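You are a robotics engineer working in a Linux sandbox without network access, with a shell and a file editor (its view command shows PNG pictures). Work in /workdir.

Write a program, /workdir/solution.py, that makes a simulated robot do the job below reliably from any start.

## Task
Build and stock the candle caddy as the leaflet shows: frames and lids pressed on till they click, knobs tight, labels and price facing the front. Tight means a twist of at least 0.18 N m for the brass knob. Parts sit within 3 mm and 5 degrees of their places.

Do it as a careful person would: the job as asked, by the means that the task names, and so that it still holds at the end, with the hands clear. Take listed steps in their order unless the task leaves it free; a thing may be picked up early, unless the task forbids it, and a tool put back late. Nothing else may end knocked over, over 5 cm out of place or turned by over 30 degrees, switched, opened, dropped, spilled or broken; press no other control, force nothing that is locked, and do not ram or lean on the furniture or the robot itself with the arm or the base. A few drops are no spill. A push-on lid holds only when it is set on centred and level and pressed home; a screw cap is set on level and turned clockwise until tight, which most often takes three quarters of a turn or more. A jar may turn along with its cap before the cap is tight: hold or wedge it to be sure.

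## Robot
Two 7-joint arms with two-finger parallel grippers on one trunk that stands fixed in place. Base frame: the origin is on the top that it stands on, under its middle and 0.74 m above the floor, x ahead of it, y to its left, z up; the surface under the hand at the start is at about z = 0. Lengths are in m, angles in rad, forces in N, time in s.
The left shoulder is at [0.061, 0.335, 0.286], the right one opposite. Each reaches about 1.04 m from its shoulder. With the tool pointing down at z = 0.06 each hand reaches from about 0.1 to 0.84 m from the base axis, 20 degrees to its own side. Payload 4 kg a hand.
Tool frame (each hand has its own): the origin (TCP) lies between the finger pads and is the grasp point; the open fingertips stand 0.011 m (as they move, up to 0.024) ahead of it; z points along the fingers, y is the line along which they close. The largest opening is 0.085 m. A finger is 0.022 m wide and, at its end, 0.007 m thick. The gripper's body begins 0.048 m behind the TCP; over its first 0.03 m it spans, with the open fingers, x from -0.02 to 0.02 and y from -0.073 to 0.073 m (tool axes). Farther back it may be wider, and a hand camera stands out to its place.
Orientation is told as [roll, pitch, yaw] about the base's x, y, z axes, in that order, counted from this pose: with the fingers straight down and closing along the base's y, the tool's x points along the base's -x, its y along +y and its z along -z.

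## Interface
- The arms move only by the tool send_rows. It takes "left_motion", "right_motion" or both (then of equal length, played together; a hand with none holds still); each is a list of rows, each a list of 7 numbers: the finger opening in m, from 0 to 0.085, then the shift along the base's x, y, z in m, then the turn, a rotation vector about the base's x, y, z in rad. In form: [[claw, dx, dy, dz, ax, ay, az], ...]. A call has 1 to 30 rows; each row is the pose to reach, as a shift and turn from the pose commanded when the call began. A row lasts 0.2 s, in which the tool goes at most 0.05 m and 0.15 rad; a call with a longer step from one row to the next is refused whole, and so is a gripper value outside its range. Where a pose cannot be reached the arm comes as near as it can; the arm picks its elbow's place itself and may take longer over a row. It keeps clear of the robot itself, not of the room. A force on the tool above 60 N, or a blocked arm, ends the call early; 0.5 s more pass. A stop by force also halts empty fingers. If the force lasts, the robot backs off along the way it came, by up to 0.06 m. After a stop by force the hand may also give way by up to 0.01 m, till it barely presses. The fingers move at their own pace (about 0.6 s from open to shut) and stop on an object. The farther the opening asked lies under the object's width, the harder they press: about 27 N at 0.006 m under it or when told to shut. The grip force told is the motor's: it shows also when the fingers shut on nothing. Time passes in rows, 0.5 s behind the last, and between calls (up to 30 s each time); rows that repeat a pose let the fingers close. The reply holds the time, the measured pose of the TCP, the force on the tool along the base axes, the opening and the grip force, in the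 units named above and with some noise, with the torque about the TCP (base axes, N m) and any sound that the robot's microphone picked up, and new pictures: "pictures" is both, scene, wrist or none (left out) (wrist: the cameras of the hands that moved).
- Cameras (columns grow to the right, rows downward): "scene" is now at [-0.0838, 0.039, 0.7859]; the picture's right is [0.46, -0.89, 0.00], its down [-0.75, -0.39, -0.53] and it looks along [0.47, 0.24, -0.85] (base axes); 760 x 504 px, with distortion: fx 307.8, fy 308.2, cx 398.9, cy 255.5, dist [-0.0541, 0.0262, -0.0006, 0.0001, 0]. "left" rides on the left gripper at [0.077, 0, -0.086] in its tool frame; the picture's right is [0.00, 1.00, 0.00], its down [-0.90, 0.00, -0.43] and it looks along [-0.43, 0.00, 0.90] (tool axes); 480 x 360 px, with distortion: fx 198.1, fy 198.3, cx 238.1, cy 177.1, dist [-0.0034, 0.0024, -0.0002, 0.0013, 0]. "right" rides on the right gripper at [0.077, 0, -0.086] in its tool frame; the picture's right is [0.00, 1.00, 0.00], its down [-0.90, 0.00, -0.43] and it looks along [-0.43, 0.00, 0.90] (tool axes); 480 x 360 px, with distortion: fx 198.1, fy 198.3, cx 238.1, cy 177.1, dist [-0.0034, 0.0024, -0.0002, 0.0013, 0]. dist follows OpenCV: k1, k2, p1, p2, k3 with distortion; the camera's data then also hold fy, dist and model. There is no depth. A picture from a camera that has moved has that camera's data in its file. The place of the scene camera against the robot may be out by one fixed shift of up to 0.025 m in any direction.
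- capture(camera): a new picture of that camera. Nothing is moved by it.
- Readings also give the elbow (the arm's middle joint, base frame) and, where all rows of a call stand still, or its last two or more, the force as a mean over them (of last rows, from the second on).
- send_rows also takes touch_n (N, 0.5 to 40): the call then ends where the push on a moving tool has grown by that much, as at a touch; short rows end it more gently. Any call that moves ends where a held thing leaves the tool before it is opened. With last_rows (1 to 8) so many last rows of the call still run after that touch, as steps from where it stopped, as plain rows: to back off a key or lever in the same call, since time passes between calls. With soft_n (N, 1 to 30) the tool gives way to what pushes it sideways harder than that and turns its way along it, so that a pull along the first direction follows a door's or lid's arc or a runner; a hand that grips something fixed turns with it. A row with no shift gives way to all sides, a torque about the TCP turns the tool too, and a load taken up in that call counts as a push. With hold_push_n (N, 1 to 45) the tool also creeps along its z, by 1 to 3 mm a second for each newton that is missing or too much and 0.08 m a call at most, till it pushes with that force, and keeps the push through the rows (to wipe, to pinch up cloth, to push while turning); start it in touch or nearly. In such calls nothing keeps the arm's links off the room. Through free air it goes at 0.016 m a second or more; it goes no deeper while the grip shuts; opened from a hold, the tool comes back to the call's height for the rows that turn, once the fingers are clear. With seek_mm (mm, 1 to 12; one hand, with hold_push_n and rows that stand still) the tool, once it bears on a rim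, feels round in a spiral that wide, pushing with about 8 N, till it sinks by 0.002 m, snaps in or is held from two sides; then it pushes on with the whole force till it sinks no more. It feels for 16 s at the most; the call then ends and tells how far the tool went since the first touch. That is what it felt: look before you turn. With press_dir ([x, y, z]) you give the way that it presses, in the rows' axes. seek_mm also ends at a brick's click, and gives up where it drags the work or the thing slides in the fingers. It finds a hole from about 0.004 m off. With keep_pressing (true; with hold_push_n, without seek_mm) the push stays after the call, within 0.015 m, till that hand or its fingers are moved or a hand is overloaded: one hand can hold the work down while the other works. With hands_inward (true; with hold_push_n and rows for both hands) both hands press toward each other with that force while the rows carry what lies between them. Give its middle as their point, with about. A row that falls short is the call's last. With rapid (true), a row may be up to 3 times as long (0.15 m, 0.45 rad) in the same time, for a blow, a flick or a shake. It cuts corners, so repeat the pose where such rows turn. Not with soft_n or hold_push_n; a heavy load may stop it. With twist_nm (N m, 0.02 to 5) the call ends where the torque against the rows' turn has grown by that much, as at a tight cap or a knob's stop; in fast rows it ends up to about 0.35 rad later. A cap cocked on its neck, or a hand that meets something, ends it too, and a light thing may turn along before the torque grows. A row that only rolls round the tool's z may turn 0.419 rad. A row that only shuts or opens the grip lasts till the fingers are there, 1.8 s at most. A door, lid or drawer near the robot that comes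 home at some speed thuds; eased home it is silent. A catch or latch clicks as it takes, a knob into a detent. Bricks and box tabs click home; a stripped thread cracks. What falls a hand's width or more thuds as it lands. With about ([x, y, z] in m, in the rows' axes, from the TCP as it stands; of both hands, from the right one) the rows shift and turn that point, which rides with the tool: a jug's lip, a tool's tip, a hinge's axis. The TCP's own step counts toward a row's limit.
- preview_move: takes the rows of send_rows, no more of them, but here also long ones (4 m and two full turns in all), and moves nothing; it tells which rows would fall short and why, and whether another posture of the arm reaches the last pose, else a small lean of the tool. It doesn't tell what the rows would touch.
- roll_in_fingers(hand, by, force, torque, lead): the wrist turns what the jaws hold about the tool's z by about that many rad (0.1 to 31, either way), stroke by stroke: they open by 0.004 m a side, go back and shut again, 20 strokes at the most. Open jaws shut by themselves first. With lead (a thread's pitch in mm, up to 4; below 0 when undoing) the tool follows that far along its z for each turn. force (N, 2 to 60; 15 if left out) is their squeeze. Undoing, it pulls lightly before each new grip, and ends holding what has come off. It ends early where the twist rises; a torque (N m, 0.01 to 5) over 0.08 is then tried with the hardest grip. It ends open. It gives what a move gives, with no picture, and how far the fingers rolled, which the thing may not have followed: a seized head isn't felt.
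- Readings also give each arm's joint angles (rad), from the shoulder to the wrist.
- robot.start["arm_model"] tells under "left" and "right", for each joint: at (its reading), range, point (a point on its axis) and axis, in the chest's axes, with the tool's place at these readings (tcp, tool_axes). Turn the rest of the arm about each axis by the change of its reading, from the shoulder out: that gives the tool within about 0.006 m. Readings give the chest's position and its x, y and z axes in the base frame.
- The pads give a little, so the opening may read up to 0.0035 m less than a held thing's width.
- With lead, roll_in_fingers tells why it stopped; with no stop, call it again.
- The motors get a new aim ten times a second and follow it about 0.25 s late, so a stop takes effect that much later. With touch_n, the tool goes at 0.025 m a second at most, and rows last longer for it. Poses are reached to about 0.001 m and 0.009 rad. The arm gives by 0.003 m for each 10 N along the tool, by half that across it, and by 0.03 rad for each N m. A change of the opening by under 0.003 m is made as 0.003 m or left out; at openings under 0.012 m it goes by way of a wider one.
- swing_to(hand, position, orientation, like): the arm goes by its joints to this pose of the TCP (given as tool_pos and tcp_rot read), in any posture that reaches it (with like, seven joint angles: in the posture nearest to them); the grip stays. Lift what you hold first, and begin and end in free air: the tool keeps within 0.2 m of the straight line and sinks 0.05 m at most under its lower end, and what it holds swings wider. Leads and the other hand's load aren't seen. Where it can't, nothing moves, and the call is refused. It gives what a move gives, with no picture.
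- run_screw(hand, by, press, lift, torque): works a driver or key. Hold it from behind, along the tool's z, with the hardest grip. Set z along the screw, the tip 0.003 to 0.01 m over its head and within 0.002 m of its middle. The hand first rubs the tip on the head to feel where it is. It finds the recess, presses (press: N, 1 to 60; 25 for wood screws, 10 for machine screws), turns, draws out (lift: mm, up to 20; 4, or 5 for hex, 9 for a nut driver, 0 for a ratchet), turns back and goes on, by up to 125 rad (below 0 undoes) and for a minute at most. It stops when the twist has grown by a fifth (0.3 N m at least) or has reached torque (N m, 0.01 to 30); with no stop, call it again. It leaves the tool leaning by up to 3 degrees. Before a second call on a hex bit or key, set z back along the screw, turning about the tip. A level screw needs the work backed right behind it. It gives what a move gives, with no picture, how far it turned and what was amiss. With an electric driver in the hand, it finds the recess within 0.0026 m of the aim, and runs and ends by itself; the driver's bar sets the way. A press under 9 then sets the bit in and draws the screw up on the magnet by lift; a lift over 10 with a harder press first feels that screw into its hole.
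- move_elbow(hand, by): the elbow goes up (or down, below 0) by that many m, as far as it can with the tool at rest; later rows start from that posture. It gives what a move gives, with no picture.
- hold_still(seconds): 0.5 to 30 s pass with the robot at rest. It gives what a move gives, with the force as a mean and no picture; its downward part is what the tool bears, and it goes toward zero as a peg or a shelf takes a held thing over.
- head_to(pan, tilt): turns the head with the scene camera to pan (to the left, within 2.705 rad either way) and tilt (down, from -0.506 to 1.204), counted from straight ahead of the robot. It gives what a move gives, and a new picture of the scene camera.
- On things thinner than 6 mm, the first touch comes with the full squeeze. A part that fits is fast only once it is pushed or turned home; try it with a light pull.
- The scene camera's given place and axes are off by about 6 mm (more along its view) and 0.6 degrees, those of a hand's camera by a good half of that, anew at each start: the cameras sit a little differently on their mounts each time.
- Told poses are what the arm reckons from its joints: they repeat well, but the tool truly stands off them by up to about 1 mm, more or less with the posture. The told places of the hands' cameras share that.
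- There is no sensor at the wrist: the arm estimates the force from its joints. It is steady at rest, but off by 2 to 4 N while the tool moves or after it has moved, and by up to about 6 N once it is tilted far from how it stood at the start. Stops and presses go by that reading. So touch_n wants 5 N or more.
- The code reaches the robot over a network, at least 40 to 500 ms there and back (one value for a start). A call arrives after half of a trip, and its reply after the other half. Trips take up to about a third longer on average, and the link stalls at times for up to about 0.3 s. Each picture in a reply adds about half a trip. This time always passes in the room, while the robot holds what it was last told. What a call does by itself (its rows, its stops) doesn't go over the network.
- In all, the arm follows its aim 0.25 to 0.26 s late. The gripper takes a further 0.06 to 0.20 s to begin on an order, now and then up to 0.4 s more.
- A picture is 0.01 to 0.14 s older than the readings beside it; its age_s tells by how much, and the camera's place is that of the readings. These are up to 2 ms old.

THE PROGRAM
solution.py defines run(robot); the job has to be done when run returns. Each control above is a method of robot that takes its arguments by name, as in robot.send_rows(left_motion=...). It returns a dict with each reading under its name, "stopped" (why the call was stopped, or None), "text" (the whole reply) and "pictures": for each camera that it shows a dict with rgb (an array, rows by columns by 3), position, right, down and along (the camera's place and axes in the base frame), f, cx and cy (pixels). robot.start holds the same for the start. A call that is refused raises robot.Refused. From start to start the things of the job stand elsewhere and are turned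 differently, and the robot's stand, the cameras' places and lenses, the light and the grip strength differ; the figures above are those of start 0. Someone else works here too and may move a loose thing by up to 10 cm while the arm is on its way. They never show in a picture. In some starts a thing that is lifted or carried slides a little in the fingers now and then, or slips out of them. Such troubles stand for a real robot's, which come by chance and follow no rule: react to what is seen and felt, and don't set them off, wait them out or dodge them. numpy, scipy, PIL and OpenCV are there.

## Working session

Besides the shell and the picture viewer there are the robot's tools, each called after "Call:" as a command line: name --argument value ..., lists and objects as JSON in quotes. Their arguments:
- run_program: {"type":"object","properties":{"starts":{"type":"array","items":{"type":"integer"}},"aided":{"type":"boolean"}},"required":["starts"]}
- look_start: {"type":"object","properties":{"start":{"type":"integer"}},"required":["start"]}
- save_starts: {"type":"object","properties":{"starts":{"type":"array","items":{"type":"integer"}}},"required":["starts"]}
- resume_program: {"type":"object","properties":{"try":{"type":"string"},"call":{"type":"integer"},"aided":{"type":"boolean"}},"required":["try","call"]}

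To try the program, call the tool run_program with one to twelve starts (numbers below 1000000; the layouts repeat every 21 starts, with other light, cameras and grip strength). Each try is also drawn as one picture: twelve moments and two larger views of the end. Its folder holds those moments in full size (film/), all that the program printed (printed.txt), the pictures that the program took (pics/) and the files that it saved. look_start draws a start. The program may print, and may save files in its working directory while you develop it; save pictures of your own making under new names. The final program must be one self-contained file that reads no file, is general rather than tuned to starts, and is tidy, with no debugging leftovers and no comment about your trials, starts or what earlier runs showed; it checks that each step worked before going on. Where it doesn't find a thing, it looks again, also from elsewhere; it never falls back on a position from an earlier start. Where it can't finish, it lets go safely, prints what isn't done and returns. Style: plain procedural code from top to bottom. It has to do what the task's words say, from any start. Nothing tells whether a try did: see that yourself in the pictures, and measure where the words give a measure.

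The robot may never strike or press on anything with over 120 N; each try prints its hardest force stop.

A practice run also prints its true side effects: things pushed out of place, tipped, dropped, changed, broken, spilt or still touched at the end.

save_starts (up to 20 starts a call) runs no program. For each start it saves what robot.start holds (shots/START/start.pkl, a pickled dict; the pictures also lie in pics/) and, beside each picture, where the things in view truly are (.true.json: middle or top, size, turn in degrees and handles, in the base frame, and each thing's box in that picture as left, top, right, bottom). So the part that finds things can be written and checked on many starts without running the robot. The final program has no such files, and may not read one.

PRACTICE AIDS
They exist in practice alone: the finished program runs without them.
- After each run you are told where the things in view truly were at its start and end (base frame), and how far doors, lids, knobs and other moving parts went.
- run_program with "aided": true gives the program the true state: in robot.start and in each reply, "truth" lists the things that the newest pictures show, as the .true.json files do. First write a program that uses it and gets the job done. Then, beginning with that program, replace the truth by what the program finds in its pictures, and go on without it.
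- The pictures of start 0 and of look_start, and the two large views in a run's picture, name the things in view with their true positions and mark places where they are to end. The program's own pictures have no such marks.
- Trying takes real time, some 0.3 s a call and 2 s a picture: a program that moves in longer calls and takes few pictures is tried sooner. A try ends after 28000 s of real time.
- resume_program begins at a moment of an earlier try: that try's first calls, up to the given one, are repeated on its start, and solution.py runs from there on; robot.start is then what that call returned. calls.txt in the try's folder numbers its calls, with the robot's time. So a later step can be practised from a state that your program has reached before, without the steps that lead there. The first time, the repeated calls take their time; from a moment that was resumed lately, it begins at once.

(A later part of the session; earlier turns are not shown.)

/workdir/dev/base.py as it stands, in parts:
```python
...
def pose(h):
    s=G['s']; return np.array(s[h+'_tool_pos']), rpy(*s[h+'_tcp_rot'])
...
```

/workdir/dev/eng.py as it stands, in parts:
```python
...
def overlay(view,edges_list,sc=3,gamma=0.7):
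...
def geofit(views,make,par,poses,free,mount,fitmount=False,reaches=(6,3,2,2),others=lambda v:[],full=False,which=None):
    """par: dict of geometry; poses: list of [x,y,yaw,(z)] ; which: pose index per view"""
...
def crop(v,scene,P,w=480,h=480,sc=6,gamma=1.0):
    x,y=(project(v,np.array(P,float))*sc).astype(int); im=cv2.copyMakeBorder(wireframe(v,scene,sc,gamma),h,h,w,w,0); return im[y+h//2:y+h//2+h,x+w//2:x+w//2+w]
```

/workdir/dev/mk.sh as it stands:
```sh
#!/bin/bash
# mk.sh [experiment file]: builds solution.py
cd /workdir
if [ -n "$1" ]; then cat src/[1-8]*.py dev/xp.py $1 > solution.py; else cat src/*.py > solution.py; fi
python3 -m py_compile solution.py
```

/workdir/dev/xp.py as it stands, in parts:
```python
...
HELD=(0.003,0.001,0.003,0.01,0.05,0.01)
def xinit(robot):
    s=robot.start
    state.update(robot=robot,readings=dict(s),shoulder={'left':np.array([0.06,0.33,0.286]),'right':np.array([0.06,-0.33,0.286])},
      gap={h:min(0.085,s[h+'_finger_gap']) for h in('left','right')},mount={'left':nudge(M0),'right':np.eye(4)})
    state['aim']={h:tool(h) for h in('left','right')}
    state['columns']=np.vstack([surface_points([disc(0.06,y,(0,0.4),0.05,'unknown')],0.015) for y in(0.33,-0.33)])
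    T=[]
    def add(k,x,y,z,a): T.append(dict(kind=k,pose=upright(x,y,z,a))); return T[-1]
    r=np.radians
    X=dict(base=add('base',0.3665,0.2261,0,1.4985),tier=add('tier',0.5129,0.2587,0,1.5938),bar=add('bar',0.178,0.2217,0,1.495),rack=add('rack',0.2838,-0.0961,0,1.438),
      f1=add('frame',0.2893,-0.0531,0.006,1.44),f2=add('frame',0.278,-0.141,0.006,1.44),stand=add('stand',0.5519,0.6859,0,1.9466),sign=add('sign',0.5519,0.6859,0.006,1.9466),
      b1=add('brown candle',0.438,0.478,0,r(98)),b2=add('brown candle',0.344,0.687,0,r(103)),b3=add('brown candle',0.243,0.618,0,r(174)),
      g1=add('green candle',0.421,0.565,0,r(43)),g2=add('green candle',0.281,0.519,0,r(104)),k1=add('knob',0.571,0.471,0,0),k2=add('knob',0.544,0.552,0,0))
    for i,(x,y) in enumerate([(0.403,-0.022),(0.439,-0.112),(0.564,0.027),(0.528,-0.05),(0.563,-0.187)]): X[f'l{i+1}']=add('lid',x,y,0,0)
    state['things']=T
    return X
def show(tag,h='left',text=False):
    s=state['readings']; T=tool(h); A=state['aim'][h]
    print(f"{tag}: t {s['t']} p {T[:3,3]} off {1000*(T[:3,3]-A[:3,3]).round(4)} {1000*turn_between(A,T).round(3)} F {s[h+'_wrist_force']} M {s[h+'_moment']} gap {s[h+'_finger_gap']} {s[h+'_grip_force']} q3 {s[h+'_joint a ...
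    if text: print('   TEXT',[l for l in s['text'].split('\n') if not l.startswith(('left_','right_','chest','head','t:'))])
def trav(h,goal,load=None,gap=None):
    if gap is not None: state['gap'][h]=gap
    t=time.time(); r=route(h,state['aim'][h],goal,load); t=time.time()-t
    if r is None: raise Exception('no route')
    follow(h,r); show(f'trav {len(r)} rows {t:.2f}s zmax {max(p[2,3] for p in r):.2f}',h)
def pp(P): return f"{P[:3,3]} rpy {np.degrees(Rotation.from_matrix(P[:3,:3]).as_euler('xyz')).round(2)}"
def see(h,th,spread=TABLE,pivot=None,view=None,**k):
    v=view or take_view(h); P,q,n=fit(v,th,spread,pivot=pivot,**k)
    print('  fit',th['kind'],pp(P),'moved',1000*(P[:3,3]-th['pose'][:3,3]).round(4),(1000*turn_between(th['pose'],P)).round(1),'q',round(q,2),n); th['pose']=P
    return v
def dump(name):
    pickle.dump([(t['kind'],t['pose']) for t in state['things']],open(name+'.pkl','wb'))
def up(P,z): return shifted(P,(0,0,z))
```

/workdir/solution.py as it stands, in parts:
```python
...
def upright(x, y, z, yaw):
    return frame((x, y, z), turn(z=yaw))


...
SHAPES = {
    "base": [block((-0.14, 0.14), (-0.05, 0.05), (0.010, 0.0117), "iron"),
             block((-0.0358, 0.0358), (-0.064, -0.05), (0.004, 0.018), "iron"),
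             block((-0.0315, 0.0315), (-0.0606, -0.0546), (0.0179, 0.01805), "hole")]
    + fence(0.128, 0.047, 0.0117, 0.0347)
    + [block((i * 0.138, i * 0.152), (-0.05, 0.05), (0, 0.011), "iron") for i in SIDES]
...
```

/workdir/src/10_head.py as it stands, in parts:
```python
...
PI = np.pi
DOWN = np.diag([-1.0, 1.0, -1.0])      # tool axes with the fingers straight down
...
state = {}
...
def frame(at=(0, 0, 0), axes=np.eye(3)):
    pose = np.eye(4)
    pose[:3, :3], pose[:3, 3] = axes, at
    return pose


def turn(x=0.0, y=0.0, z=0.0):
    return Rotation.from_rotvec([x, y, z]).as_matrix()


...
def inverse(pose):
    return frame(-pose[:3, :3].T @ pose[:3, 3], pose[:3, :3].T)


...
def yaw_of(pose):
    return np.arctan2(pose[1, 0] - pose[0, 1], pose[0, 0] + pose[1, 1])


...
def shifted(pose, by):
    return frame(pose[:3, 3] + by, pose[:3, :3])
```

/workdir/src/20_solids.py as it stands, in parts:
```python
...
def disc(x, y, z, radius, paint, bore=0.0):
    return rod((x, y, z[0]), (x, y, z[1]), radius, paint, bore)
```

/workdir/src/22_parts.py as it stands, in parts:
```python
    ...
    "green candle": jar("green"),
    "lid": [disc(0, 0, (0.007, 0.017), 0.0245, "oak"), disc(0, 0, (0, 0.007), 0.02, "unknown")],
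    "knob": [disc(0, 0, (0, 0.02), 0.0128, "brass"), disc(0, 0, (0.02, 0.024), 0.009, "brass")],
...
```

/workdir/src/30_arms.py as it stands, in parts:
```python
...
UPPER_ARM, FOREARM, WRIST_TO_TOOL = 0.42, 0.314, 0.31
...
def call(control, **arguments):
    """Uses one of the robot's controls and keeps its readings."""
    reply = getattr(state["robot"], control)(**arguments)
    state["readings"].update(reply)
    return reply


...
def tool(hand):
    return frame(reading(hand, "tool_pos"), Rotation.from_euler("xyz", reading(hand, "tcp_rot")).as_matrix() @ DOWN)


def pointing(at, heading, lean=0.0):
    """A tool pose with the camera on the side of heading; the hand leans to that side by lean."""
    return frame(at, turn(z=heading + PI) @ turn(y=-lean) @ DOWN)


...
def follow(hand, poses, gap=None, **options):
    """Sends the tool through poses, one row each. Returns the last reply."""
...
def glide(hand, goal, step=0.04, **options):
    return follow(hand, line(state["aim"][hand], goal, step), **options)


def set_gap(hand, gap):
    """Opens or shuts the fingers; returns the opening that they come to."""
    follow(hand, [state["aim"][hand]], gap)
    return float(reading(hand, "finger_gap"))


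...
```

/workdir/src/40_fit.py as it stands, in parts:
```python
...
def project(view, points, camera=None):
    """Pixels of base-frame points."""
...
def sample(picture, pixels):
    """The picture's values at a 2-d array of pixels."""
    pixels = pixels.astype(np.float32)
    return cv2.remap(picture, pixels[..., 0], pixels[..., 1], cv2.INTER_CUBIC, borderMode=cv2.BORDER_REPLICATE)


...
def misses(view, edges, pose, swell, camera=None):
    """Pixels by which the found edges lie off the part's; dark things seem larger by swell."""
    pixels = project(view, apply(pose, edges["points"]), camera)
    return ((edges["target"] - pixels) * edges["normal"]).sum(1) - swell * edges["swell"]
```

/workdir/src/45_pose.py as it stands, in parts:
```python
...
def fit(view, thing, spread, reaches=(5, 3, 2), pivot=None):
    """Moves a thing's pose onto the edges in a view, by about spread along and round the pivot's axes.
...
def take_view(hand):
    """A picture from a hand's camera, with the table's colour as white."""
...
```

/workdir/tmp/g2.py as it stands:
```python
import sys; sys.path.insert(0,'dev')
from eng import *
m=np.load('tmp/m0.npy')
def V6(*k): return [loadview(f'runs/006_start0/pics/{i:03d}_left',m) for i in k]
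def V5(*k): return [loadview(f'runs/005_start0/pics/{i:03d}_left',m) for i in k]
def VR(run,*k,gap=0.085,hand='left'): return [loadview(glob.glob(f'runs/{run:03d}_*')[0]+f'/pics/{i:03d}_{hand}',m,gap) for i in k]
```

View /workdir/tmp/b.png

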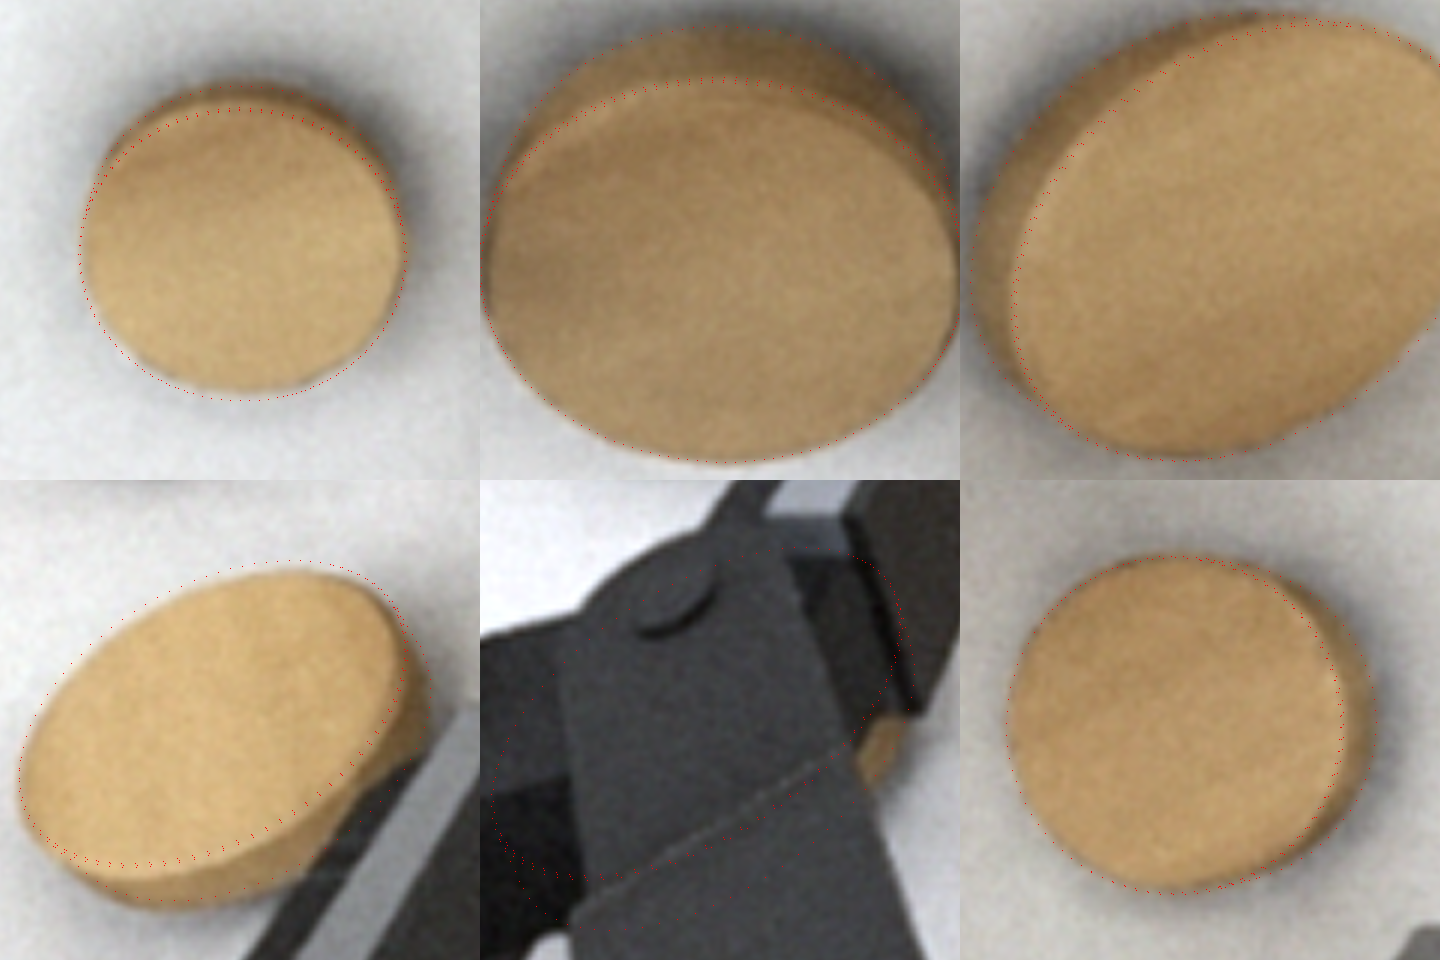

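```bash
cd /workdir; python3 - <<'EOF'
p='src/22_parts.py';s=open(p).read()
s=s.replace('''"lid": [disc(0, 0, (0.007, 0.017), 0.0245, "oak"), disc(0, 0, (0, 0.007), 0.02, "unknown")],''','''"lid": [disc(0, 0, (0.007, 0.0158), 0.0245, "oak"), disc(0, 0, (0.0158, 0.017), 0.0233, "oak"),
            disc(0, 0, (0, 0.007), 0.019, "unknown")],''')
open(p,'w').write(s)
p='dev/xp.py';s=open(p).read()
s=s.replace("""if not l.startswith(('left_','right_','chest','head','t:'))])""","""if l.split(':')[0] not in KNOWN and 'joints allow' not in l and 'stopped in' not in l],[k for k in s if k not in KNOWN])""")
s=s.replace("def xinit(robot):\n    s=robot.start\n","KNOWN=set()\ndef xinit(robot):\n    s=robot.start; KNOWN.update(s); KNOWN.add('taken')\n")
s=s.replace("stop {s['stopped']}","stop {s['stopped'] and s['stopped'][:90]}")
s+='''
def like(h,pose):
    w=pose[:3,3]-WRIST_TO_TOOL*pose[:3,2]-state['shoulder'][h]; r=np.linalg.norm(w); s=1 if h=='left' else -1
    el=np.arccos((r*r-0.42**2-0.314**2)/(2*0.42*0.314)); sl=np.arccos(w[2]/r)+np.arccos((r*r+0.314**2-0.42**2)/(2*r*0.314)); az=np.arctan2(w[1],w[0])
    a,b,c=Rotation.from_matrix((turn(z=az)@turn(y=sl)).T@pose[:3,:3]@turn(z=PI)).as_euler('ZYZ')
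    return [float(v) for v in(-s*az,sl-el,0,el,s*a,b,s*c)]
def swing(h,P):
    call('swing_to',hand=h,position=[float(v) for v in P[:3,3]],orientation=[float(v) for v in Rotation.from_matrix(P[:3,:3]@DOWN).as_euler('xyz')],like=like(h,P)); state['aim'][h]=P
    show('swing',h,True); print(np.round(like(h,P),3),state['readings'][h+'_joint angles'])
'''
open(p,'w').write(s)
EOF
cat > dev/ex2.py <<'EOF'
def run(robot):
    X=xinit(robot); h='left'
    swing('right',pointing((0.40,-0.26,0.42),0.2))
    base=X['base']; front=yaw_of(base['pose'])-PI/2
    c=X['b1']
    G=pointing((*c['pose'][:2,3],0.054),yaw_of(c['pose'])-PI/2)
    trav(h,up(G,0.06),gap=0.075); see(h,c); call('hold_still',seconds=0.5); show('held still'); see(h,c)
    G=pointing((*c['pose'][:2,3],0.054),yaw_of(c['pose'])-PI/2)
    glide(h,G); show('at grasp'); see(h,c)
    set_gap(h,0.035); show('shut',text=True)
    held=inverse(tool(h))@c['pose']
    glide(h,up(G,0.04)); show('lifted',text=True); c['pose']=tool(h)@held; see(h,c,HELD,tool(h)); held=inverse(tool(h))@c['pose']
    tgt=base['pose']@frame((0.085,0,0.0117))
    P=pointing(tgt[:3,3]+(0,0,0.054),front)
    trav(h,up(P,0.04),(c,held)); see(h,base); call('hold_still',seconds=0.5); show('held still'); see(h,base)
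    c['pose']=tool(h)@held
    tgt=base['pose']@frame((0.085,0,0.0117))
    P=shifted(state['aim'][h],tgt[:3,3]-c['pose'][:3,3])
    glide(h,up(P,0.009)); show('above')
    glide(h,up(P,-0.005),touch_n=6); show('touch',text=True); print('expected z',P[2,3])
    set_gap(h,0.065); show('open',text=True)
    glide(h,up(P,0.05)); c['pose']=tgt.copy(); see(h,c)
    # lid
    l=X['l3']
    G=pointing((*l['pose'][:2,3],0.0255),front)
    trav(h,up(G,0.066),gap=0.075); see(h,l); call('hold_still',seconds=0.5); show('held still'); see(h,l)
    G=pointing((*l['pose'][:2,3],0.0255),front)
    glide(h,G); show('at grasp'); see(h,l)
    set_gap(h,0.035); show('shut',text=True)
    held=inverse(tool(h))@l['pose']; print(pp(held))
    glide(h,up(G,0.04)); show('lifted',text=True); l['pose']=tool(h)@held; see(h,l,(0.002,0.001,0.0003,0.002,0.005,1e-5),tool(h)); held=inverse(tool(h))@l['pose']; print(pp(held))
    tgt=c['pose']@frame((0,0,0.055))
    P=pointing(tgt[:3,3]+(0,0,0.0255),front)
    trav(h,up(P,0.06),(l,held)); call('hold_still',seconds=0.5); l['pose']=tool(h)@held; v=see(h,c)
    tgt=c['pose']@frame((0,0,0.055))
    P=shifted(state['aim'][h],tgt[:3,3]-l['pose'][:3,3])
    glide(h,up(P,0.010)); show('above')
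    glide(h,up(P,-0.005),touch_n=6); show('touch',text=True); print('expected z',P[2,3]); take_view(h)
    for f in (10,16,22,30,40):
        r=follow(h,[state['aim'][h]]*8,hold_push_n=f); show(f'push {f}',text=True)
    print(r['text'])
    take_view(h)
    set_gap(h,0.065); show('open',text=True)
    glide(h,up(P,0.05)); l['pose']=tgt.copy(); see(h,l,(0.002,0.002,0.003,0.05,0.05,1e-5))
    dump('things')
EOF
dev/mk.sh dev/ex2.py
```

```text
(no output)
```

Call:
run_program --starts '[0]'

```text
start 0: the program ran to its end; ended at 55 s after 44 calls; force stops 0; side effects: none; picture: runs/008_start0/film.png
truly, at the start (base frame, m): caddy base middle [0.374, 0.226, 0.018], turned 86.0 degrees; upper tier middle [0.513, 0.259, 0.014], turned 91.0 degrees; wooden handle bar middle [0.18, 0.222, 0.008], turned -94.0 degrees; small brown candle middle [0.438, 0.478, 0.031], turned 98.0 degrees; small green candle middle [0.421, 0.565, 0.031], turned 43.0 degrees; small brown candle middle [0.344, 0.687, 0.031], turned 103.0 degrees; small green candle middle [0.281, 0.519, 0.031], turned 104.0 degrees; small brown candle middle [0.243, 0.618, 0.031], turned 174.0 degrees; chalk price sign middle [0.553, 0.686, 0.023], turned 111.0 degrees; end frame middle [0.278, -0.141, 0.131], turned 82.0 degrees; brass knob middle [0.571, 0.471, 0.012], turned 115.0 degrees; end frame middle [0.29, -0.052, 0.131], turned 82.0 degrees; brass knob middle [0.544, 0.552, 0.012], turned 101.0 degrees; small candle lid middle [0.564, 0.027, 0.009], turned 107.0 degrees; small candle lid middle [0.528, -0.05, 0.009], turned 111.0 degrees; small candle lid middle [0.563, -0.187, 0.009], turned 86.0 degrees
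truly, at the end (base frame, m): caddy base middle [0.374, 0.226, 0.018], turned 86.0 degrees; upper tier middle [0.513, 0.259, 0.014], turned 91.0 degrees; wooden handle bar middle [0.18, 0.222, 0.008], turned -94.0 degrees; small brown candle middle [0.376, 0.31, 0.043], turned 93.0 degrees; small green candle middle [0.421, 0.565, 0.031], turned 43.0 degrees; small green candle middle [0.281, 0.519, 0.031], turned 104.0 degrees; small brown candle middle [0.243, 0.618, 0.031], turned 174.0 degrees; chalk price sign middle [0.553, 0.686, 0.023], turned 111.0 degrees; end frame middle [0.278, -0.141, 0.131], turned 82.0 degrees; end frame middle [0.29, -0.052, 0.131], turned 82.0 degrees; brass knob middle [0.544, 0.552, 0.012], turned 101.0 degrees; small candle lid middle [0.376, 0.31, 0.077], turned 102.0 degrees; small candle lid middle [0.528, -0.05, 0.009], turned 111.0 degrees; small candle lid middle [0.563, -0.187, 0.009], turned 86.0 degrees; small candle lid middle [0.403, -0.022, 0.009], turned 117.0 degrees; small candle lid middle [0.439, -0.112, 0.009], turned 90.0 degrees
'stopped in row 1 (left hand)', 'heard']
push 22: t 47.3 p [0.3748 0.3103 0.0901] off [0. 0. 0.] [0. 0. 0.] F [-3.9, -1.3, 20.8] M [0.19, -0.15, 0.11] gap 0.0476 26.8 q3 -0.009 stop None
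   TEXT ['left_mean force: [-3.87, -1.06, 19.5]', 'right_mean force: [-0.19, 0.09, -0.16]'] ["left joints allow a turn about the tool's z of", 'left_mean force', 'right_mean force', 'stopped in row 1 (left hand)', 'heard']
push 30: t 49.5 p [0.3756 0.31   0.0789] off [0. 0. 0.] [0. 0. 0.] F [-3.6, -0.1, 26.9] M [0.1, -0.15, 0.01] gap 0.0468 26.8 q3 -0.009 stop None
   TEXT ['left_mean force: [-3.02, -0.13, 22.59]', 'right_mean force: [-0.19, 0.08, -0.14]'] ["left joints allow a turn about the tool's z of", 'left_mean force', 'right_mean force', 'stopped in row 1 (left hand)', 'heard']
push 40: t 51.6 p [0.3766 0.31   0.0569] off [0. 0. 0.] [0. 0. 0.] F [-3.5, 0.5, 35.0] M [-0.04, -0.09, 0.06] gap 0.0464 27.0 q3 -0.009 stop None
   TEXT ['left_mean force: [-2.23, 0.42, 26.0]', 'right_mean force: [-0.2, 0.07, -0.12]'] ["left joints allow a turn about the tool's z of", 'left_mean force', 'right_mean force', 'stopped in row 1 (left hand)', 'heard']
t: 51.6
left_tool_pos: [0.3766, 0.31, 0.0569]
left_tcp_rot: [0.0, 0.01, 3.067]
left_wrist_force: [-3.5, 0.5, 35.0]
left_mean force: [-2.23, 0.42, 26.0]
left_moment: [-0.04, -0.09, 0.06]
left_finger_gap: 0.0464
left_grip_force: 27.0
left_joint angles: [0.051, 0.487, -0.009, 2.272, 0.009, 0.372, 0.007]
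left_elbow: [0.257, 0.3252, 0.658]
right_tool_pos: [0.4, -0.26, 0.4198]
right_tcp_rot: [0.002, 0.0, -2.939]
right_wrist_force: [-0.1, 0.0, 0.1]
right_mean force: [-0.2, 0.07, -0.12]
right_moment: [-0.05, -0.14, 0.14]
right_finger_gap: 0.0852
right_grip_force: 0.1
right_joint angles: [0.227, 0.08, 0.03, 1.414, 0.0, 1.648, 0.003]
right_elbow: [0.094, -0.3279, 0.7051]
left joints allow a turn about the tool's z of: [4.363, -4.363]
chest position: [-0.0001, -0.0001, 0.2858]
chest axes: [[1.0, 0.0, 0.0004], [0.0, 1.0, 0.0004], [-0.0004, -0.0004, 1.0]]
head pan, tilt: [0.475, 1.009]
open: t 53.8 p [0.3767 0.31   0.0569] off [0.1 0.  0. ] [0. 0. 0.] F [-1.7, 0.1, -0.3] M [-0.01, -0.17, 0.15] gap 0.0648 0.0 q3 -0.009 stop None
   TEXT ['left_mean force: [-1.7, 0.33, -0.25]', 'right_mean force: [-0.14, 0.0, 0.08]'] ["left joints allow a turn about the tool's z of", 'left_mean force', 'right_mean force', 'stopped in row 1 (left hand)', 'heard']
  fit lid [0.3751 0.31   0.0684] rpy [ 0.28 -0.26 86.61] moved [1.1 0.1 1.7] [ 4.9  4.5 -0. ] q 1.0 80
```

```bash
cd /workdir; cat runs/008_start0/printed.txt | cut -c1-230 | head -52
```

```text
swing: t 7.3 p [ 0.4001 -0.2599  0.4197] off [ 0.1  0.1 -0.3] [-2. -0.  3.] F [0.1, 0.2, -0.1] M [-0.07, -0.12, 0.15] gap 0.0852 0.0 q3 0.03 stop None
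   TEXT [] []
[ 0.203  0.081  0.     1.408 -0.     1.652 -0.003] [0.227, 0.08, 0.03, 1.414, 0.0, 1.648, 0.003]
trav 29 rows 0.02s zmax 0.26: t 14.2 p [0.4376 0.4779 0.1142] off [-0.4 -0.1  0.2] [-0.  3. -0.] F [-0.2, -0.2, 0.3] M [0.11, -0.03, 0.02] gap 0.0752 0.0 q3 0.08 stop None
  fit brown candle [ 0.4365  0.4778 -0.    ] rpy [ 0.    0.   97.72] moved [-1.5 -0.2 -0. ] [-0.   0.  -4.9] q 0.65 96
held still: t 15.4 p [0.4377 0.4779 0.1142] off [-0.3 -0.1  0.2] [ 2.  3. -0.] F [-0.5, -0.3, 0.1] M [0.12, -0.06, 0.03] gap 0.0752 0.1 q3 0.08 stop None
  fit brown candle [0.4363 0.4778 0.    ] rpy [ 0.    0.   97.75] moved [-0.2 -0.   0. ] [-0.   0.   0.5] q 0.64 96
at grasp: t 16.4 p [0.4365 0.4783 0.0544] off [0.2 0.5 0.4] [-0.  3.  4.] F [-1.1, -0.2, 0.4] M [0.11, -0.09, 0.06] gap 0.0752 0.1 q3 0.066 stop None
  fit brown candle [0.4357 0.4769 0.    ] rpy [ 0.    0.   98.68] moved [-0.6 -0.9  0. ] [-0.   0.  16.4] q 0.59 109
shut: t 17.7 p [0.4363 0.4779 0.0543] off [-0.   0.1  0.3] [ 1.  4. -5.] F [-1.0, 0.2, 0.6] M [0.09, -0.08, 0.02] gap 0.0468 27.3 q3 0.065 stop None
   TEXT ['left_mean force: [-1.0, 0.21, 0.41]', 'right_mean force: [-0.08, 0.23, -0.06]'] ["left joints allow a turn about the tool's z of", 'left_mean force', 'right_mean force']
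lifted: t 18.6 p [0.4361 0.4777 0.0939] off [-0.2 -0.1 -0.1] [-1.  4. -5.] F [-1.3, 0.5, -1.9] M [-0.02, -0.14, 0.16] gap 0.0468 27.1 q3 0.073 stop None
   TEXT [] ["left joints allow a turn about the tool's z of", 'left_mean force', 'right_mean force']
  fit brown candle [0.4357 0.4771 0.0401] rpy [ 0.76 -0.01 98.68] moved [0.2 0.6 0.5] [ 0.2 13.5 -0. ] q 0.89 105
trav 8 rows 0.03s zmax 0.15: t 21.1 p [0.3718 0.311  0.1059] off [-0.8  0.1  0.2] [ 2. -3. -1.] F [-1.5, -0.7, -2.2] M [0.04, -0.11, 0.07] gap 0.0468 26.9 q3 -0.028 stop None
  fit base [0.3663 0.2256 0.    ] rpy [ 0.    0.   85.71] moved [-0.2 -0.5  0. ] [-0.   0.  -2.6] q 0.79 514
held still: t 22.3 p [0.3721 0.3111 0.106 ] off [-0.5  0.2  0.3] [ 2. -2. -1.] F [-1.4, -0.8, -2.1] M [0.05, -0.1, 0.07] gap 0.0468 26.8 q3 -0.026 stop None
  fit base [0.3663 0.2255 0.    ] rpy [ 0.    0.   85.72] moved [ 0.  -0.1  0. ] [-0.   0.   0.2] q 0.78 507
above: t 23.2 p [0.3736 0.3104 0.0745] off [ 0.2 -0.   0.3] [ 2. -3. -1.] F [-1.4, -0.8, -2.0] M [0.2, -0.2, 0.0] gap 0.0468 27.1 q3 -0.023 stop None
touch: t 24.4 p [0.3735 0.3104 0.0677] off [0. 0. 0.] [0. 0. 0.] F [-1.8, -0.4, -0.2] M [0.1, -0.07, -0.02] gap 0.0468 26.9 q3 -0.021 stop stopped in row 1 (left hand): the force on the tool changed by as much as was asked; the c
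   TEXT [] ["left joints allow a turn about the tool's z of", 'left_mean force', 'right_mean force', 'stopped in row 1 (left hand)']
expected z 0.0651709831151885
open: t 25.3 p [0.3735 0.3104 0.0676] off [ 0.   0.  -0.1] [0. 0. 0.] F [-1.5, -0.4, -0.3] M [0.09, -0.11, -0.02] gap 0.0652 0.1 q3 -0.021 stop None
   TEXT ['left_mean force: [-1.61, -0.44, -0.24]', 'right_mean force: [-0.17, 0.13, -0.18]'] ["left joints allow a turn about the tool's z of", 'left_mean force', 'right_mean force', 'stopped in row 1 (left hand)']
  fit brown candle [0.374  0.31   0.0117] rpy [ 0.    0.   86.93] moved [ 1.3 -0.3  0. ] [ 0.  -0.  21.2] q 0.87 40
trav 13 rows 0.01s zmax 0.12: t 29.6 p [0.5646 0.0268 0.091 ] off [ 0.6 -0.2 -0.5] [2. 3. 1.] F [0.3, 0.2, -0.2] M [0.02, -0.02, 0.0] gap 0.0752 0.0 q3 -0.021 stop None
  fit lid [ 0.5644  0.0277 -0.    ] rpy [-0.    0.    4.75] moved [ 0.4  0.7 -0. ] [-0.   0.  82.9] q 1.0 74
held still: t 30.7 p [0.5637 0.0274 0.0911] off [-0.3  0.4 -0.4] [0. 0. 1.] F [-0.3, 0.2, -0.6] M [0.03, -0.08, -0.03] gap 0.0752 0.1 q3 -0.021 stop None
  fit lid [ 0.564   0.0277 -0.    ] rpy [-0.  -0.   5.5] moved [-0.4 -0.  -0. ] [-0. -0. 13.] q 1.0 74
at grasp: t 31.8 p [0.5641 0.0276 0.0256] off [ 0.1 -0.1  0.1] [0. 0. 1.] F [-0.5, -0.3, 0.5] M [0.07, -0.11, 0.08] gap 0.0752 0.0 q3 -0.017 stop None
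  fit lid [ 0.5633  0.0278 -0.    ] rpy [-0.    0.   11.87] moved [-0.7  0.1 -0. ] [ -0.    0.  111.2] q 0.72 80
shut: t 33.0 p [0.5636 0.028  0.0252] off [-0.4  0.3 -0.3] [2. 1. 1.] F [-0.9, 0.1, 0.2] M [-0.03, -0.17, 0.12] gap 0.0484 26.5 q3 -0.017 stop None
   TEXT ['left_mean force: [-0.82, 0.1, 0.03]', 'right_mean force: [-0.18, 0.11, -0.18]'] ["left joints allow a turn about the tool's z of", 'left_mean force', 'right_mean force', 'stopped in row 1 (left hand)']
[-0.0003  0.0003  0.0252] rpy [179.87   0.02 -15.97]
lifted: t 34.0 p [0.5637 0.0277 0.0648] off [-0.3  0.  -0.7] [2. 1. 1.] F [-1.6, 0.3, -1.0] M [0.01, -0.32, 0.07] gap 0.0484 27.2 q3 -0.019 stop None
   TEXT [] ["left joints allow a turn about the tool's z of", 'left_mean force', 'right_mean force', 'stopped in row 1 (left hand)']
  fit lid [0.5645 0.0272 0.0397] rpy [ 0.09  0.32 11.87] moved [ 1.2 -0.3  0.1] [0.4 5.7 0. ] q 1.0 75
[0.0009 0.0005 0.0251] rpy [179.96  -0.29 -15.97]
trav 13 rows 0.01s zmax 0.15: t 37.4 p [0.3733 0.3106 0.1513] off [-0.7  0.6 -0.9] [0. 1. 1.] F [-0.9, 0.3, -0.1] M [-0.01, -0.18, -0.03] gap 0.0484 27.3 q3 -0.01 stop None
  fit brown candle [0.3739 0.3098 0.0117] rpy [ 0.    0.   86.61] moved [-0.  -0.1 -0. ] [ 0.  -0.  -5.5] q 0.81 21
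above: t 39.5 p [0.373  0.3108 0.1025] off [-0.4  0.7 -0.3] [0. 1. 1.] F [-0.7, -0.4, -0.2] M [0.06, -0.17, 0.11] gap 0.0484 27.1 q3 -0.01 stop None
touch: t 40.8 p [0.3736 0.31   0.0951] off [0. 0. 0.] [0. 0. 0.] F [-1.2, -0.3, 1.3] M [0.08, -0.25, 0.08] gap 0.0484 26.9 q3 -0.009 stop stopped in row 1 (left hand): the force on the tool changed by as much as was asked; the c
   TEXT [] ["left joints allow a turn about the tool's z of", 'left_mean force', 'right_mean force', 'stopped in row 1 (left hand)']
expected z 0.09284346281568404
push 10: t 43.0 p [0.374  0.3104 0.0949] off [0. 0. 0.] [0. 0. 0.] F [-2.2, -1.2, 9.7] M [0.09, -0.24, 0.07] gap 0.0484 26.7 q3 -0.01 stop None
   TEXT ['left_mean force: [-2.32, -1.26, 9.39]', 'right_mean force: [-0.18, 0.08, -0.16]'] ["left joints allow a turn about the tool's z of", 'left_mean force', 'right_mean force', 'stopped in row 1 (left hand)']
push 16: t 45.1 p [0.374  0.3101 0.0938] off [0. 0. 0.] [0. 0. 0.] F [-4.1, -0.5, 15.1] M [0.05, -0.29, 0.09] gap 0.0484 26.9 q3 -0.009 stop None
   TEXT ['left_mean force: [-3.23, -0.17, 14.65]', 'right_mean force: [-0.18, 0.08, -0.15]', 'heard: snap'] ["left joints allow a turn about the tool's z of", 'left_mean force', 'right_mean force', 'stopped in row 1 (left hand)', 
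push 22: t 47.3 p [0.3748 0.3103 0.0901] off [0. 0. 0.] [0. 0. 0.] F [-3.9, -1.3, 20.8] M [0.19, -0.15, 0.11] gap 0.0476 26.8 q3 -0.009 stop None
   TEXT ['left_mean force: [-3.87, -1.06, 19.5]', 'right_mean force: [-0.19, 0.09, -0.16]'] ["left joints allow a turn about the tool's z of", 'left_mean force', 'right_mean force', 'stopped in row 1 (left hand)', 'heard']
push 30: t 49.5 p [0.3756 0.31   0.0789] off [0. 0. 0.] [0. 0. 0.] F [-3.6, -0.1, 26.9] M [0.1, -0.15, 0.01] gap 0.0468 26.8 q3 -0.009 stop None
   TEXT ['left_mean force: [-3.02, -0.13, 22.59]', 'right_mean force: [-0.19, 0.08, -0.14]'] ["left joints allow a turn about the tool's z of", 'left_mean force', 'right_mean force', 'stopped in row 1 (left hand)', 'heard']
```

```bash
cd /workdir
ls runs/008_start0/pics | grep png | tr '\n' ' '; cat > tmp/t.py <<'EOF'
exec(open('tmp/g2.py').read())
V=VR(7,7,9,gap=0.075)+VR(8,6,8,10,gap=0.075)+V5(15,17,20,13)
def make(p): return [disc(0,0,(0,p['H']),p['R'],'brown',p['r']),disc(0,0,(0,p['w']),p['r']+1e-4,'wax')]
_,Ps,S,p,E=geofit(V,make,dict(H=0.062,R=0.0235,r=0.0205,w=0.0488),[[0.438,0.478,0]],['R','r','w'],m,False,reaches=(4,3,2,2))
P=upright(0.438,0.478,0,0)
ims=[crop(V[i],[(SHAPES['brown candle'],P)],P[:3,3]+(0,0,0.04),520,680,gamma=0.7) for i in (0,1,5)]
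ims+=[crop(V[i],[(SHAPES['brown candle'],P)],P[:3,3]+(0,0,0.04),520,520,gamma=0.7) for i in (6,7,8)]
cv2.imwrite('tmp/b.png',np.vstack([np.hstack(ims[:3]),np.hstack(ims[3:])]))
EOF
python3 tmp/t.py
```

```text
000_left.png 000_right.png 000_scene.png 006_left.png 008_left.png 010_left.png 013_left.png 016_left.png 018_left.png 024_left.png 026_left.png 028_left.png 031_left.png 034_left.png 038_left.png 041_left.png 049_left.png 053_left.png mount [ 0.0011 -0.0041 -0.0001  0.0019 -0.002  -0.0045] swell -0.1 poses [0.4369 0.477  0.4222] mad 0.5253113755341909 683
{'R': 24.56, 'r': 20.02, 'w': 49.84}
```

View /workdir/tmp/b.png

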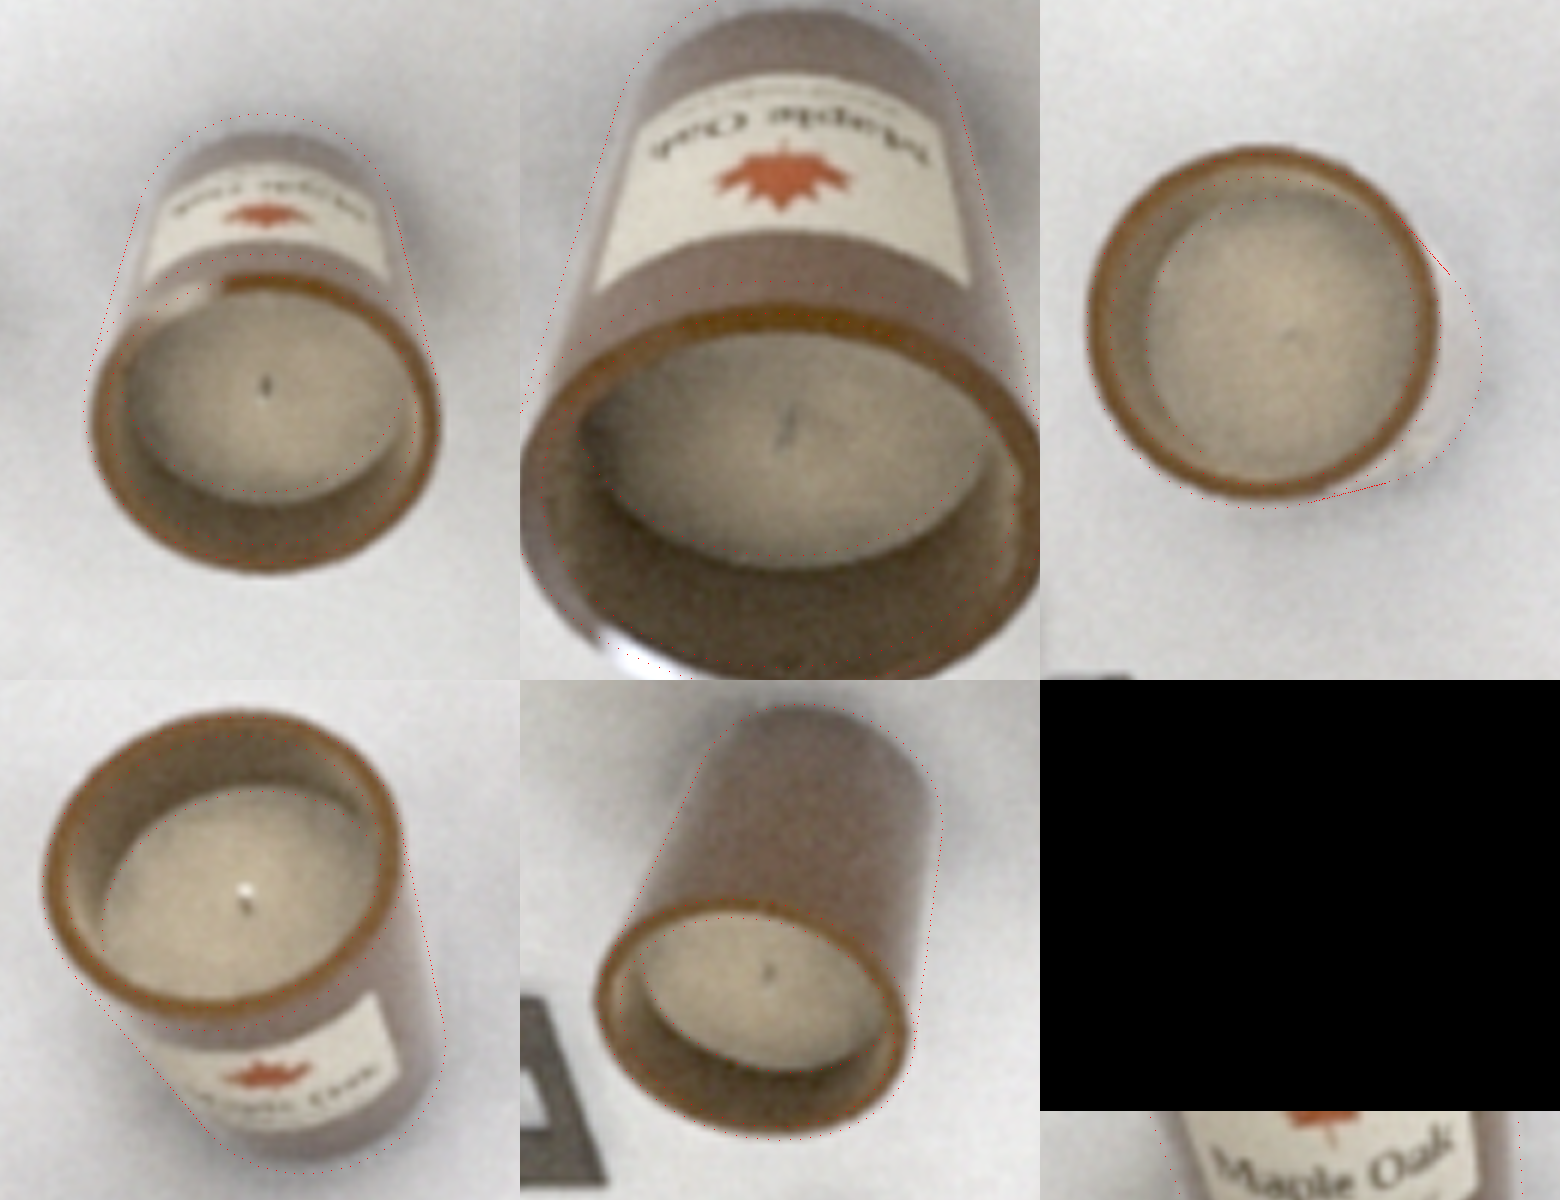

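```bash
cd /workdir; cat > tmp/t.py <<'EOF'
exec(open('tmp/g2.py').read())
def mk(col):
  def make(p): return [disc(0,0,(p['w']-0.001,p['H']),p['R'],col,p['r']),disc(0,0,(0,p['w']),p['r']+1e-4,'wax'),disc(0,0,(0,p['H']-0.0008),p['R']+0.0001,'unknown',p['R']-0.0002)]
  return make
par=dict(H=0.062,R=0.0235,r=0.0205,w=0.0488)
for col,V,W,P in (('brown',VR(7,7,9,gap=0.075)+VR(8,6,8,10,gap=0.075)+V5(15,17,20),None,[[0.437,0.4775,0]]),('green',VR(7,7,9,gap=0.075)+VR(8,8,10,gap=0.075)+V5(15,17,20),None,[[0.421,0.565,0]])):
  _,Ps,S,p,E=geofit(V,mk(col),par,P,['R','r','w'],m,False,reaches=(4,3,2,2),which=W)
  print([None if e is None else (len(e['found']),round(float(np.median(np.abs(misses(v,e,Ps[0],0)[e['found']]))),2)) for v,e in zip(V,E)])
  state['things']=[]
  SHAPES['c']=S
  for v in V:
    P,q,n=fit(v,dict(kind='c',pose=Ps[0]),(0.01,0.01,1e-5,1e-5,1e-5,1e-5)); print((1000*(P[:2,3]-Ps[0][:2,3])).round(2),round(q,2),n,end=' | ')
  print()
  if col=='brown': ims=[cv2.resize(overlay(V[i],[E[i]],6)[y:y+700,1100:1800],(520,520)) for i,y in ((0,750),(1,1000),(3,750))]
cv2.imwrite('tmp/b.png',np.hstack(ims))
EOF
python3 tmp/t.py
```

```text
mount [ 0.0011 -0.0041 -0.0001  0.0019 -0.002  -0.0045] swell -0.1 poses [ 0.4371  0.4776 -0.3061] mad 0.35840427204972286 334
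{'R': 24.67, 'r': 20.64, 'w': 49.01}
[(89, 0.74), (97, 0.63), (89, 1.38), (89, 1.12), (97, 0.43), (77, 2.06), (85, 1.53), (85, 1.08)]
[-0.47  0.56] 0.59 49 | [-0.94  0.39] 0.55 51 | [0.37 1.1 ] 0.57 47 | [0.12 0.97] 0.59 49 | [-0.97  0.35] 0.62 57 | [0.9  0.65] 0.53 39 | [ 0.75 -0.27] 0.6 47 | [-0.3   0.39] 0.64 50 | 
mount [ 0.0011 -0.0041 -0.0001  0.0019 -0.002  -0.0045] swell -0.1 poses [0.4195 0.5652 0.1421] mad 0.39382106139366946 364
{'R': 23.77, 'r': 20.89, 'w': 48.05}
[(68, 0.67), (32, 0.36), (68, 0.34), (32, 0.71), (68, 0.95), (74, 0.17), (78, 0.79)]
[-0.32 -0.89] 0.9 63 | [-0.92 -0.2 ] 0.57 17 | [-0.03  0.21] 0.91 63 | [-1.02  0.45] 0.53 17 | [0.26 0.72] 0.71 47 | [ 0.47 -0.21] 0.89 67 | [ 0.52 -0.88] 0.79 62 | 
```

View /workdir/tmp/b.png

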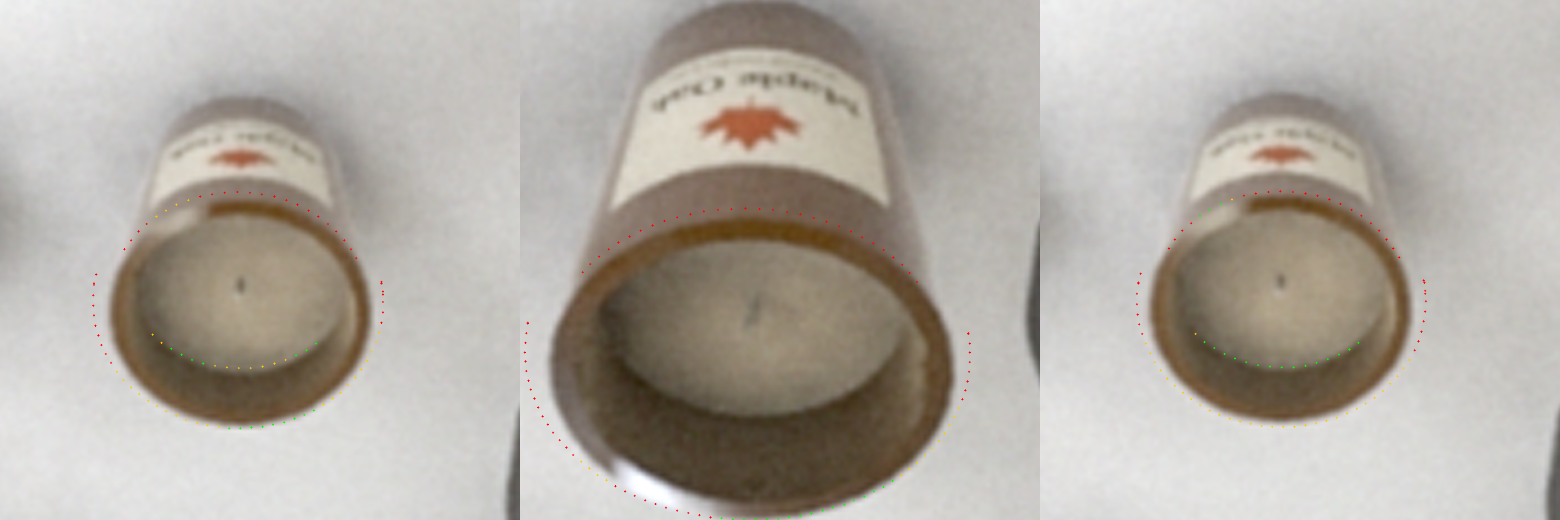

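```bash
cd /workdir; cat > tmp/t.py <<'EOF'
exec(open('tmp/g2.py').read())
np.set_printoptions(precision=2)
ims=[]
for v,c in [(VR(8,8)[0],(0.4370,0.4778,0.062)),(VR(8,10)[0],(0.4365,0.4775,0.062)),(VR(8,8)[0],(0.4200,0.565,0.062)),(V5(15)[0],(0.4200,0.565,0.062)),(V5(20)[0],(0.4200,0.565,0.062)),(VR(8,24)[0],(0.375,0.310,0.074)),(VR(8,41)[0],(0.375,0.310,0.074))]:
    a=np.linspace(0,2*PI,180)[None]; r=np.linspace(0.012,0.030,90)[:,None]
    e=v['camera'][:2,3]-c[:2]; a=a+np.arctan2(e[1],e[0])-PI/2
    P=np.stack([c[0]+r*np.cos(a),c[1]+r*np.sin(a),c[2]+0*a*r],-1)
    im=sample(v['rgb'],project(v,P))
    print('near',*[im[i,40:50].mean(0) for i in (30,50,70)],'far',*[im[i,130:140].mean(0) for i in (30,50,70)])
    ch=im-im.mean(2,keepdims=True)
    o=np.hstack([np.clip(im,0,1),np.clip(0.5+3*ch,0,1),np.repeat(np.clip(np.linalg.norm(ch,axis=2,keepdims=True)/(im.mean(2,keepdims=True)+0.1)*1.5,0,1),3,2)])
    o=cv2.resize((255*o).astype(np.uint8)[:,:,::-1],None,fx=2.5,fy=1.6)
    for rr in (0.0205,0.0235): o[int((rr-0.012)/0.018*89*1.6+0.8),::8]=(0,0,255)
    ims.append(o)
cv2.imwrite('tmp/b.png',np.vstack(ims))
EOF
python3 tmp/t.py
```

```text
near [0.51 0.44 0.36] [0.31 0.19 0.08] [0.47 0.4  0.34] far [0.26 0.2  0.13] [0.32 0.22 0.13] [0.92 0.92 0.91]
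near [0.46 0.41 0.33] [0.27 0.16 0.03] [0.39 0.3  0.23] far [0.21 0.17 0.11] [0.31 0.23 0.17] [0.92 0.92 0.91]
near [0.74 0.69 0.57] [0.3  0.39 0.32] [0.27 0.32 0.27] far [0.22 0.23 0.15] [0.24 0.31 0.22] [0.98 1.   1.  ]
near [0.75 0.7  0.62] [0.76 0.82 0.84] [0.54 0.46 0.4 ] far [0.24 0.23 0.16] [0.27 0.36 0.26] [1.   1.01 1.03]
near [0.7  0.65 0.53] [0.66 0.7  0.61] [0.27 0.32 0.27] far [0.18 0.19 0.11] [0.29 0.35 0.26] [1.04 1.05 1.05]
near [0.46 0.41 0.33] [0.32 0.2  0.08] [0.33 0.25 0.17] far [0.24 0.19 0.13] [0.28 0.19 0.12] [0.93 0.93 0.93]
near [0.56 0.44 0.28] [0.55 0.44 0.32] [0.34 0.27 0.21] far [0.57 0.47 0.34] [0.57 0.46 0.33] [0.57 0.46 0.33]
```

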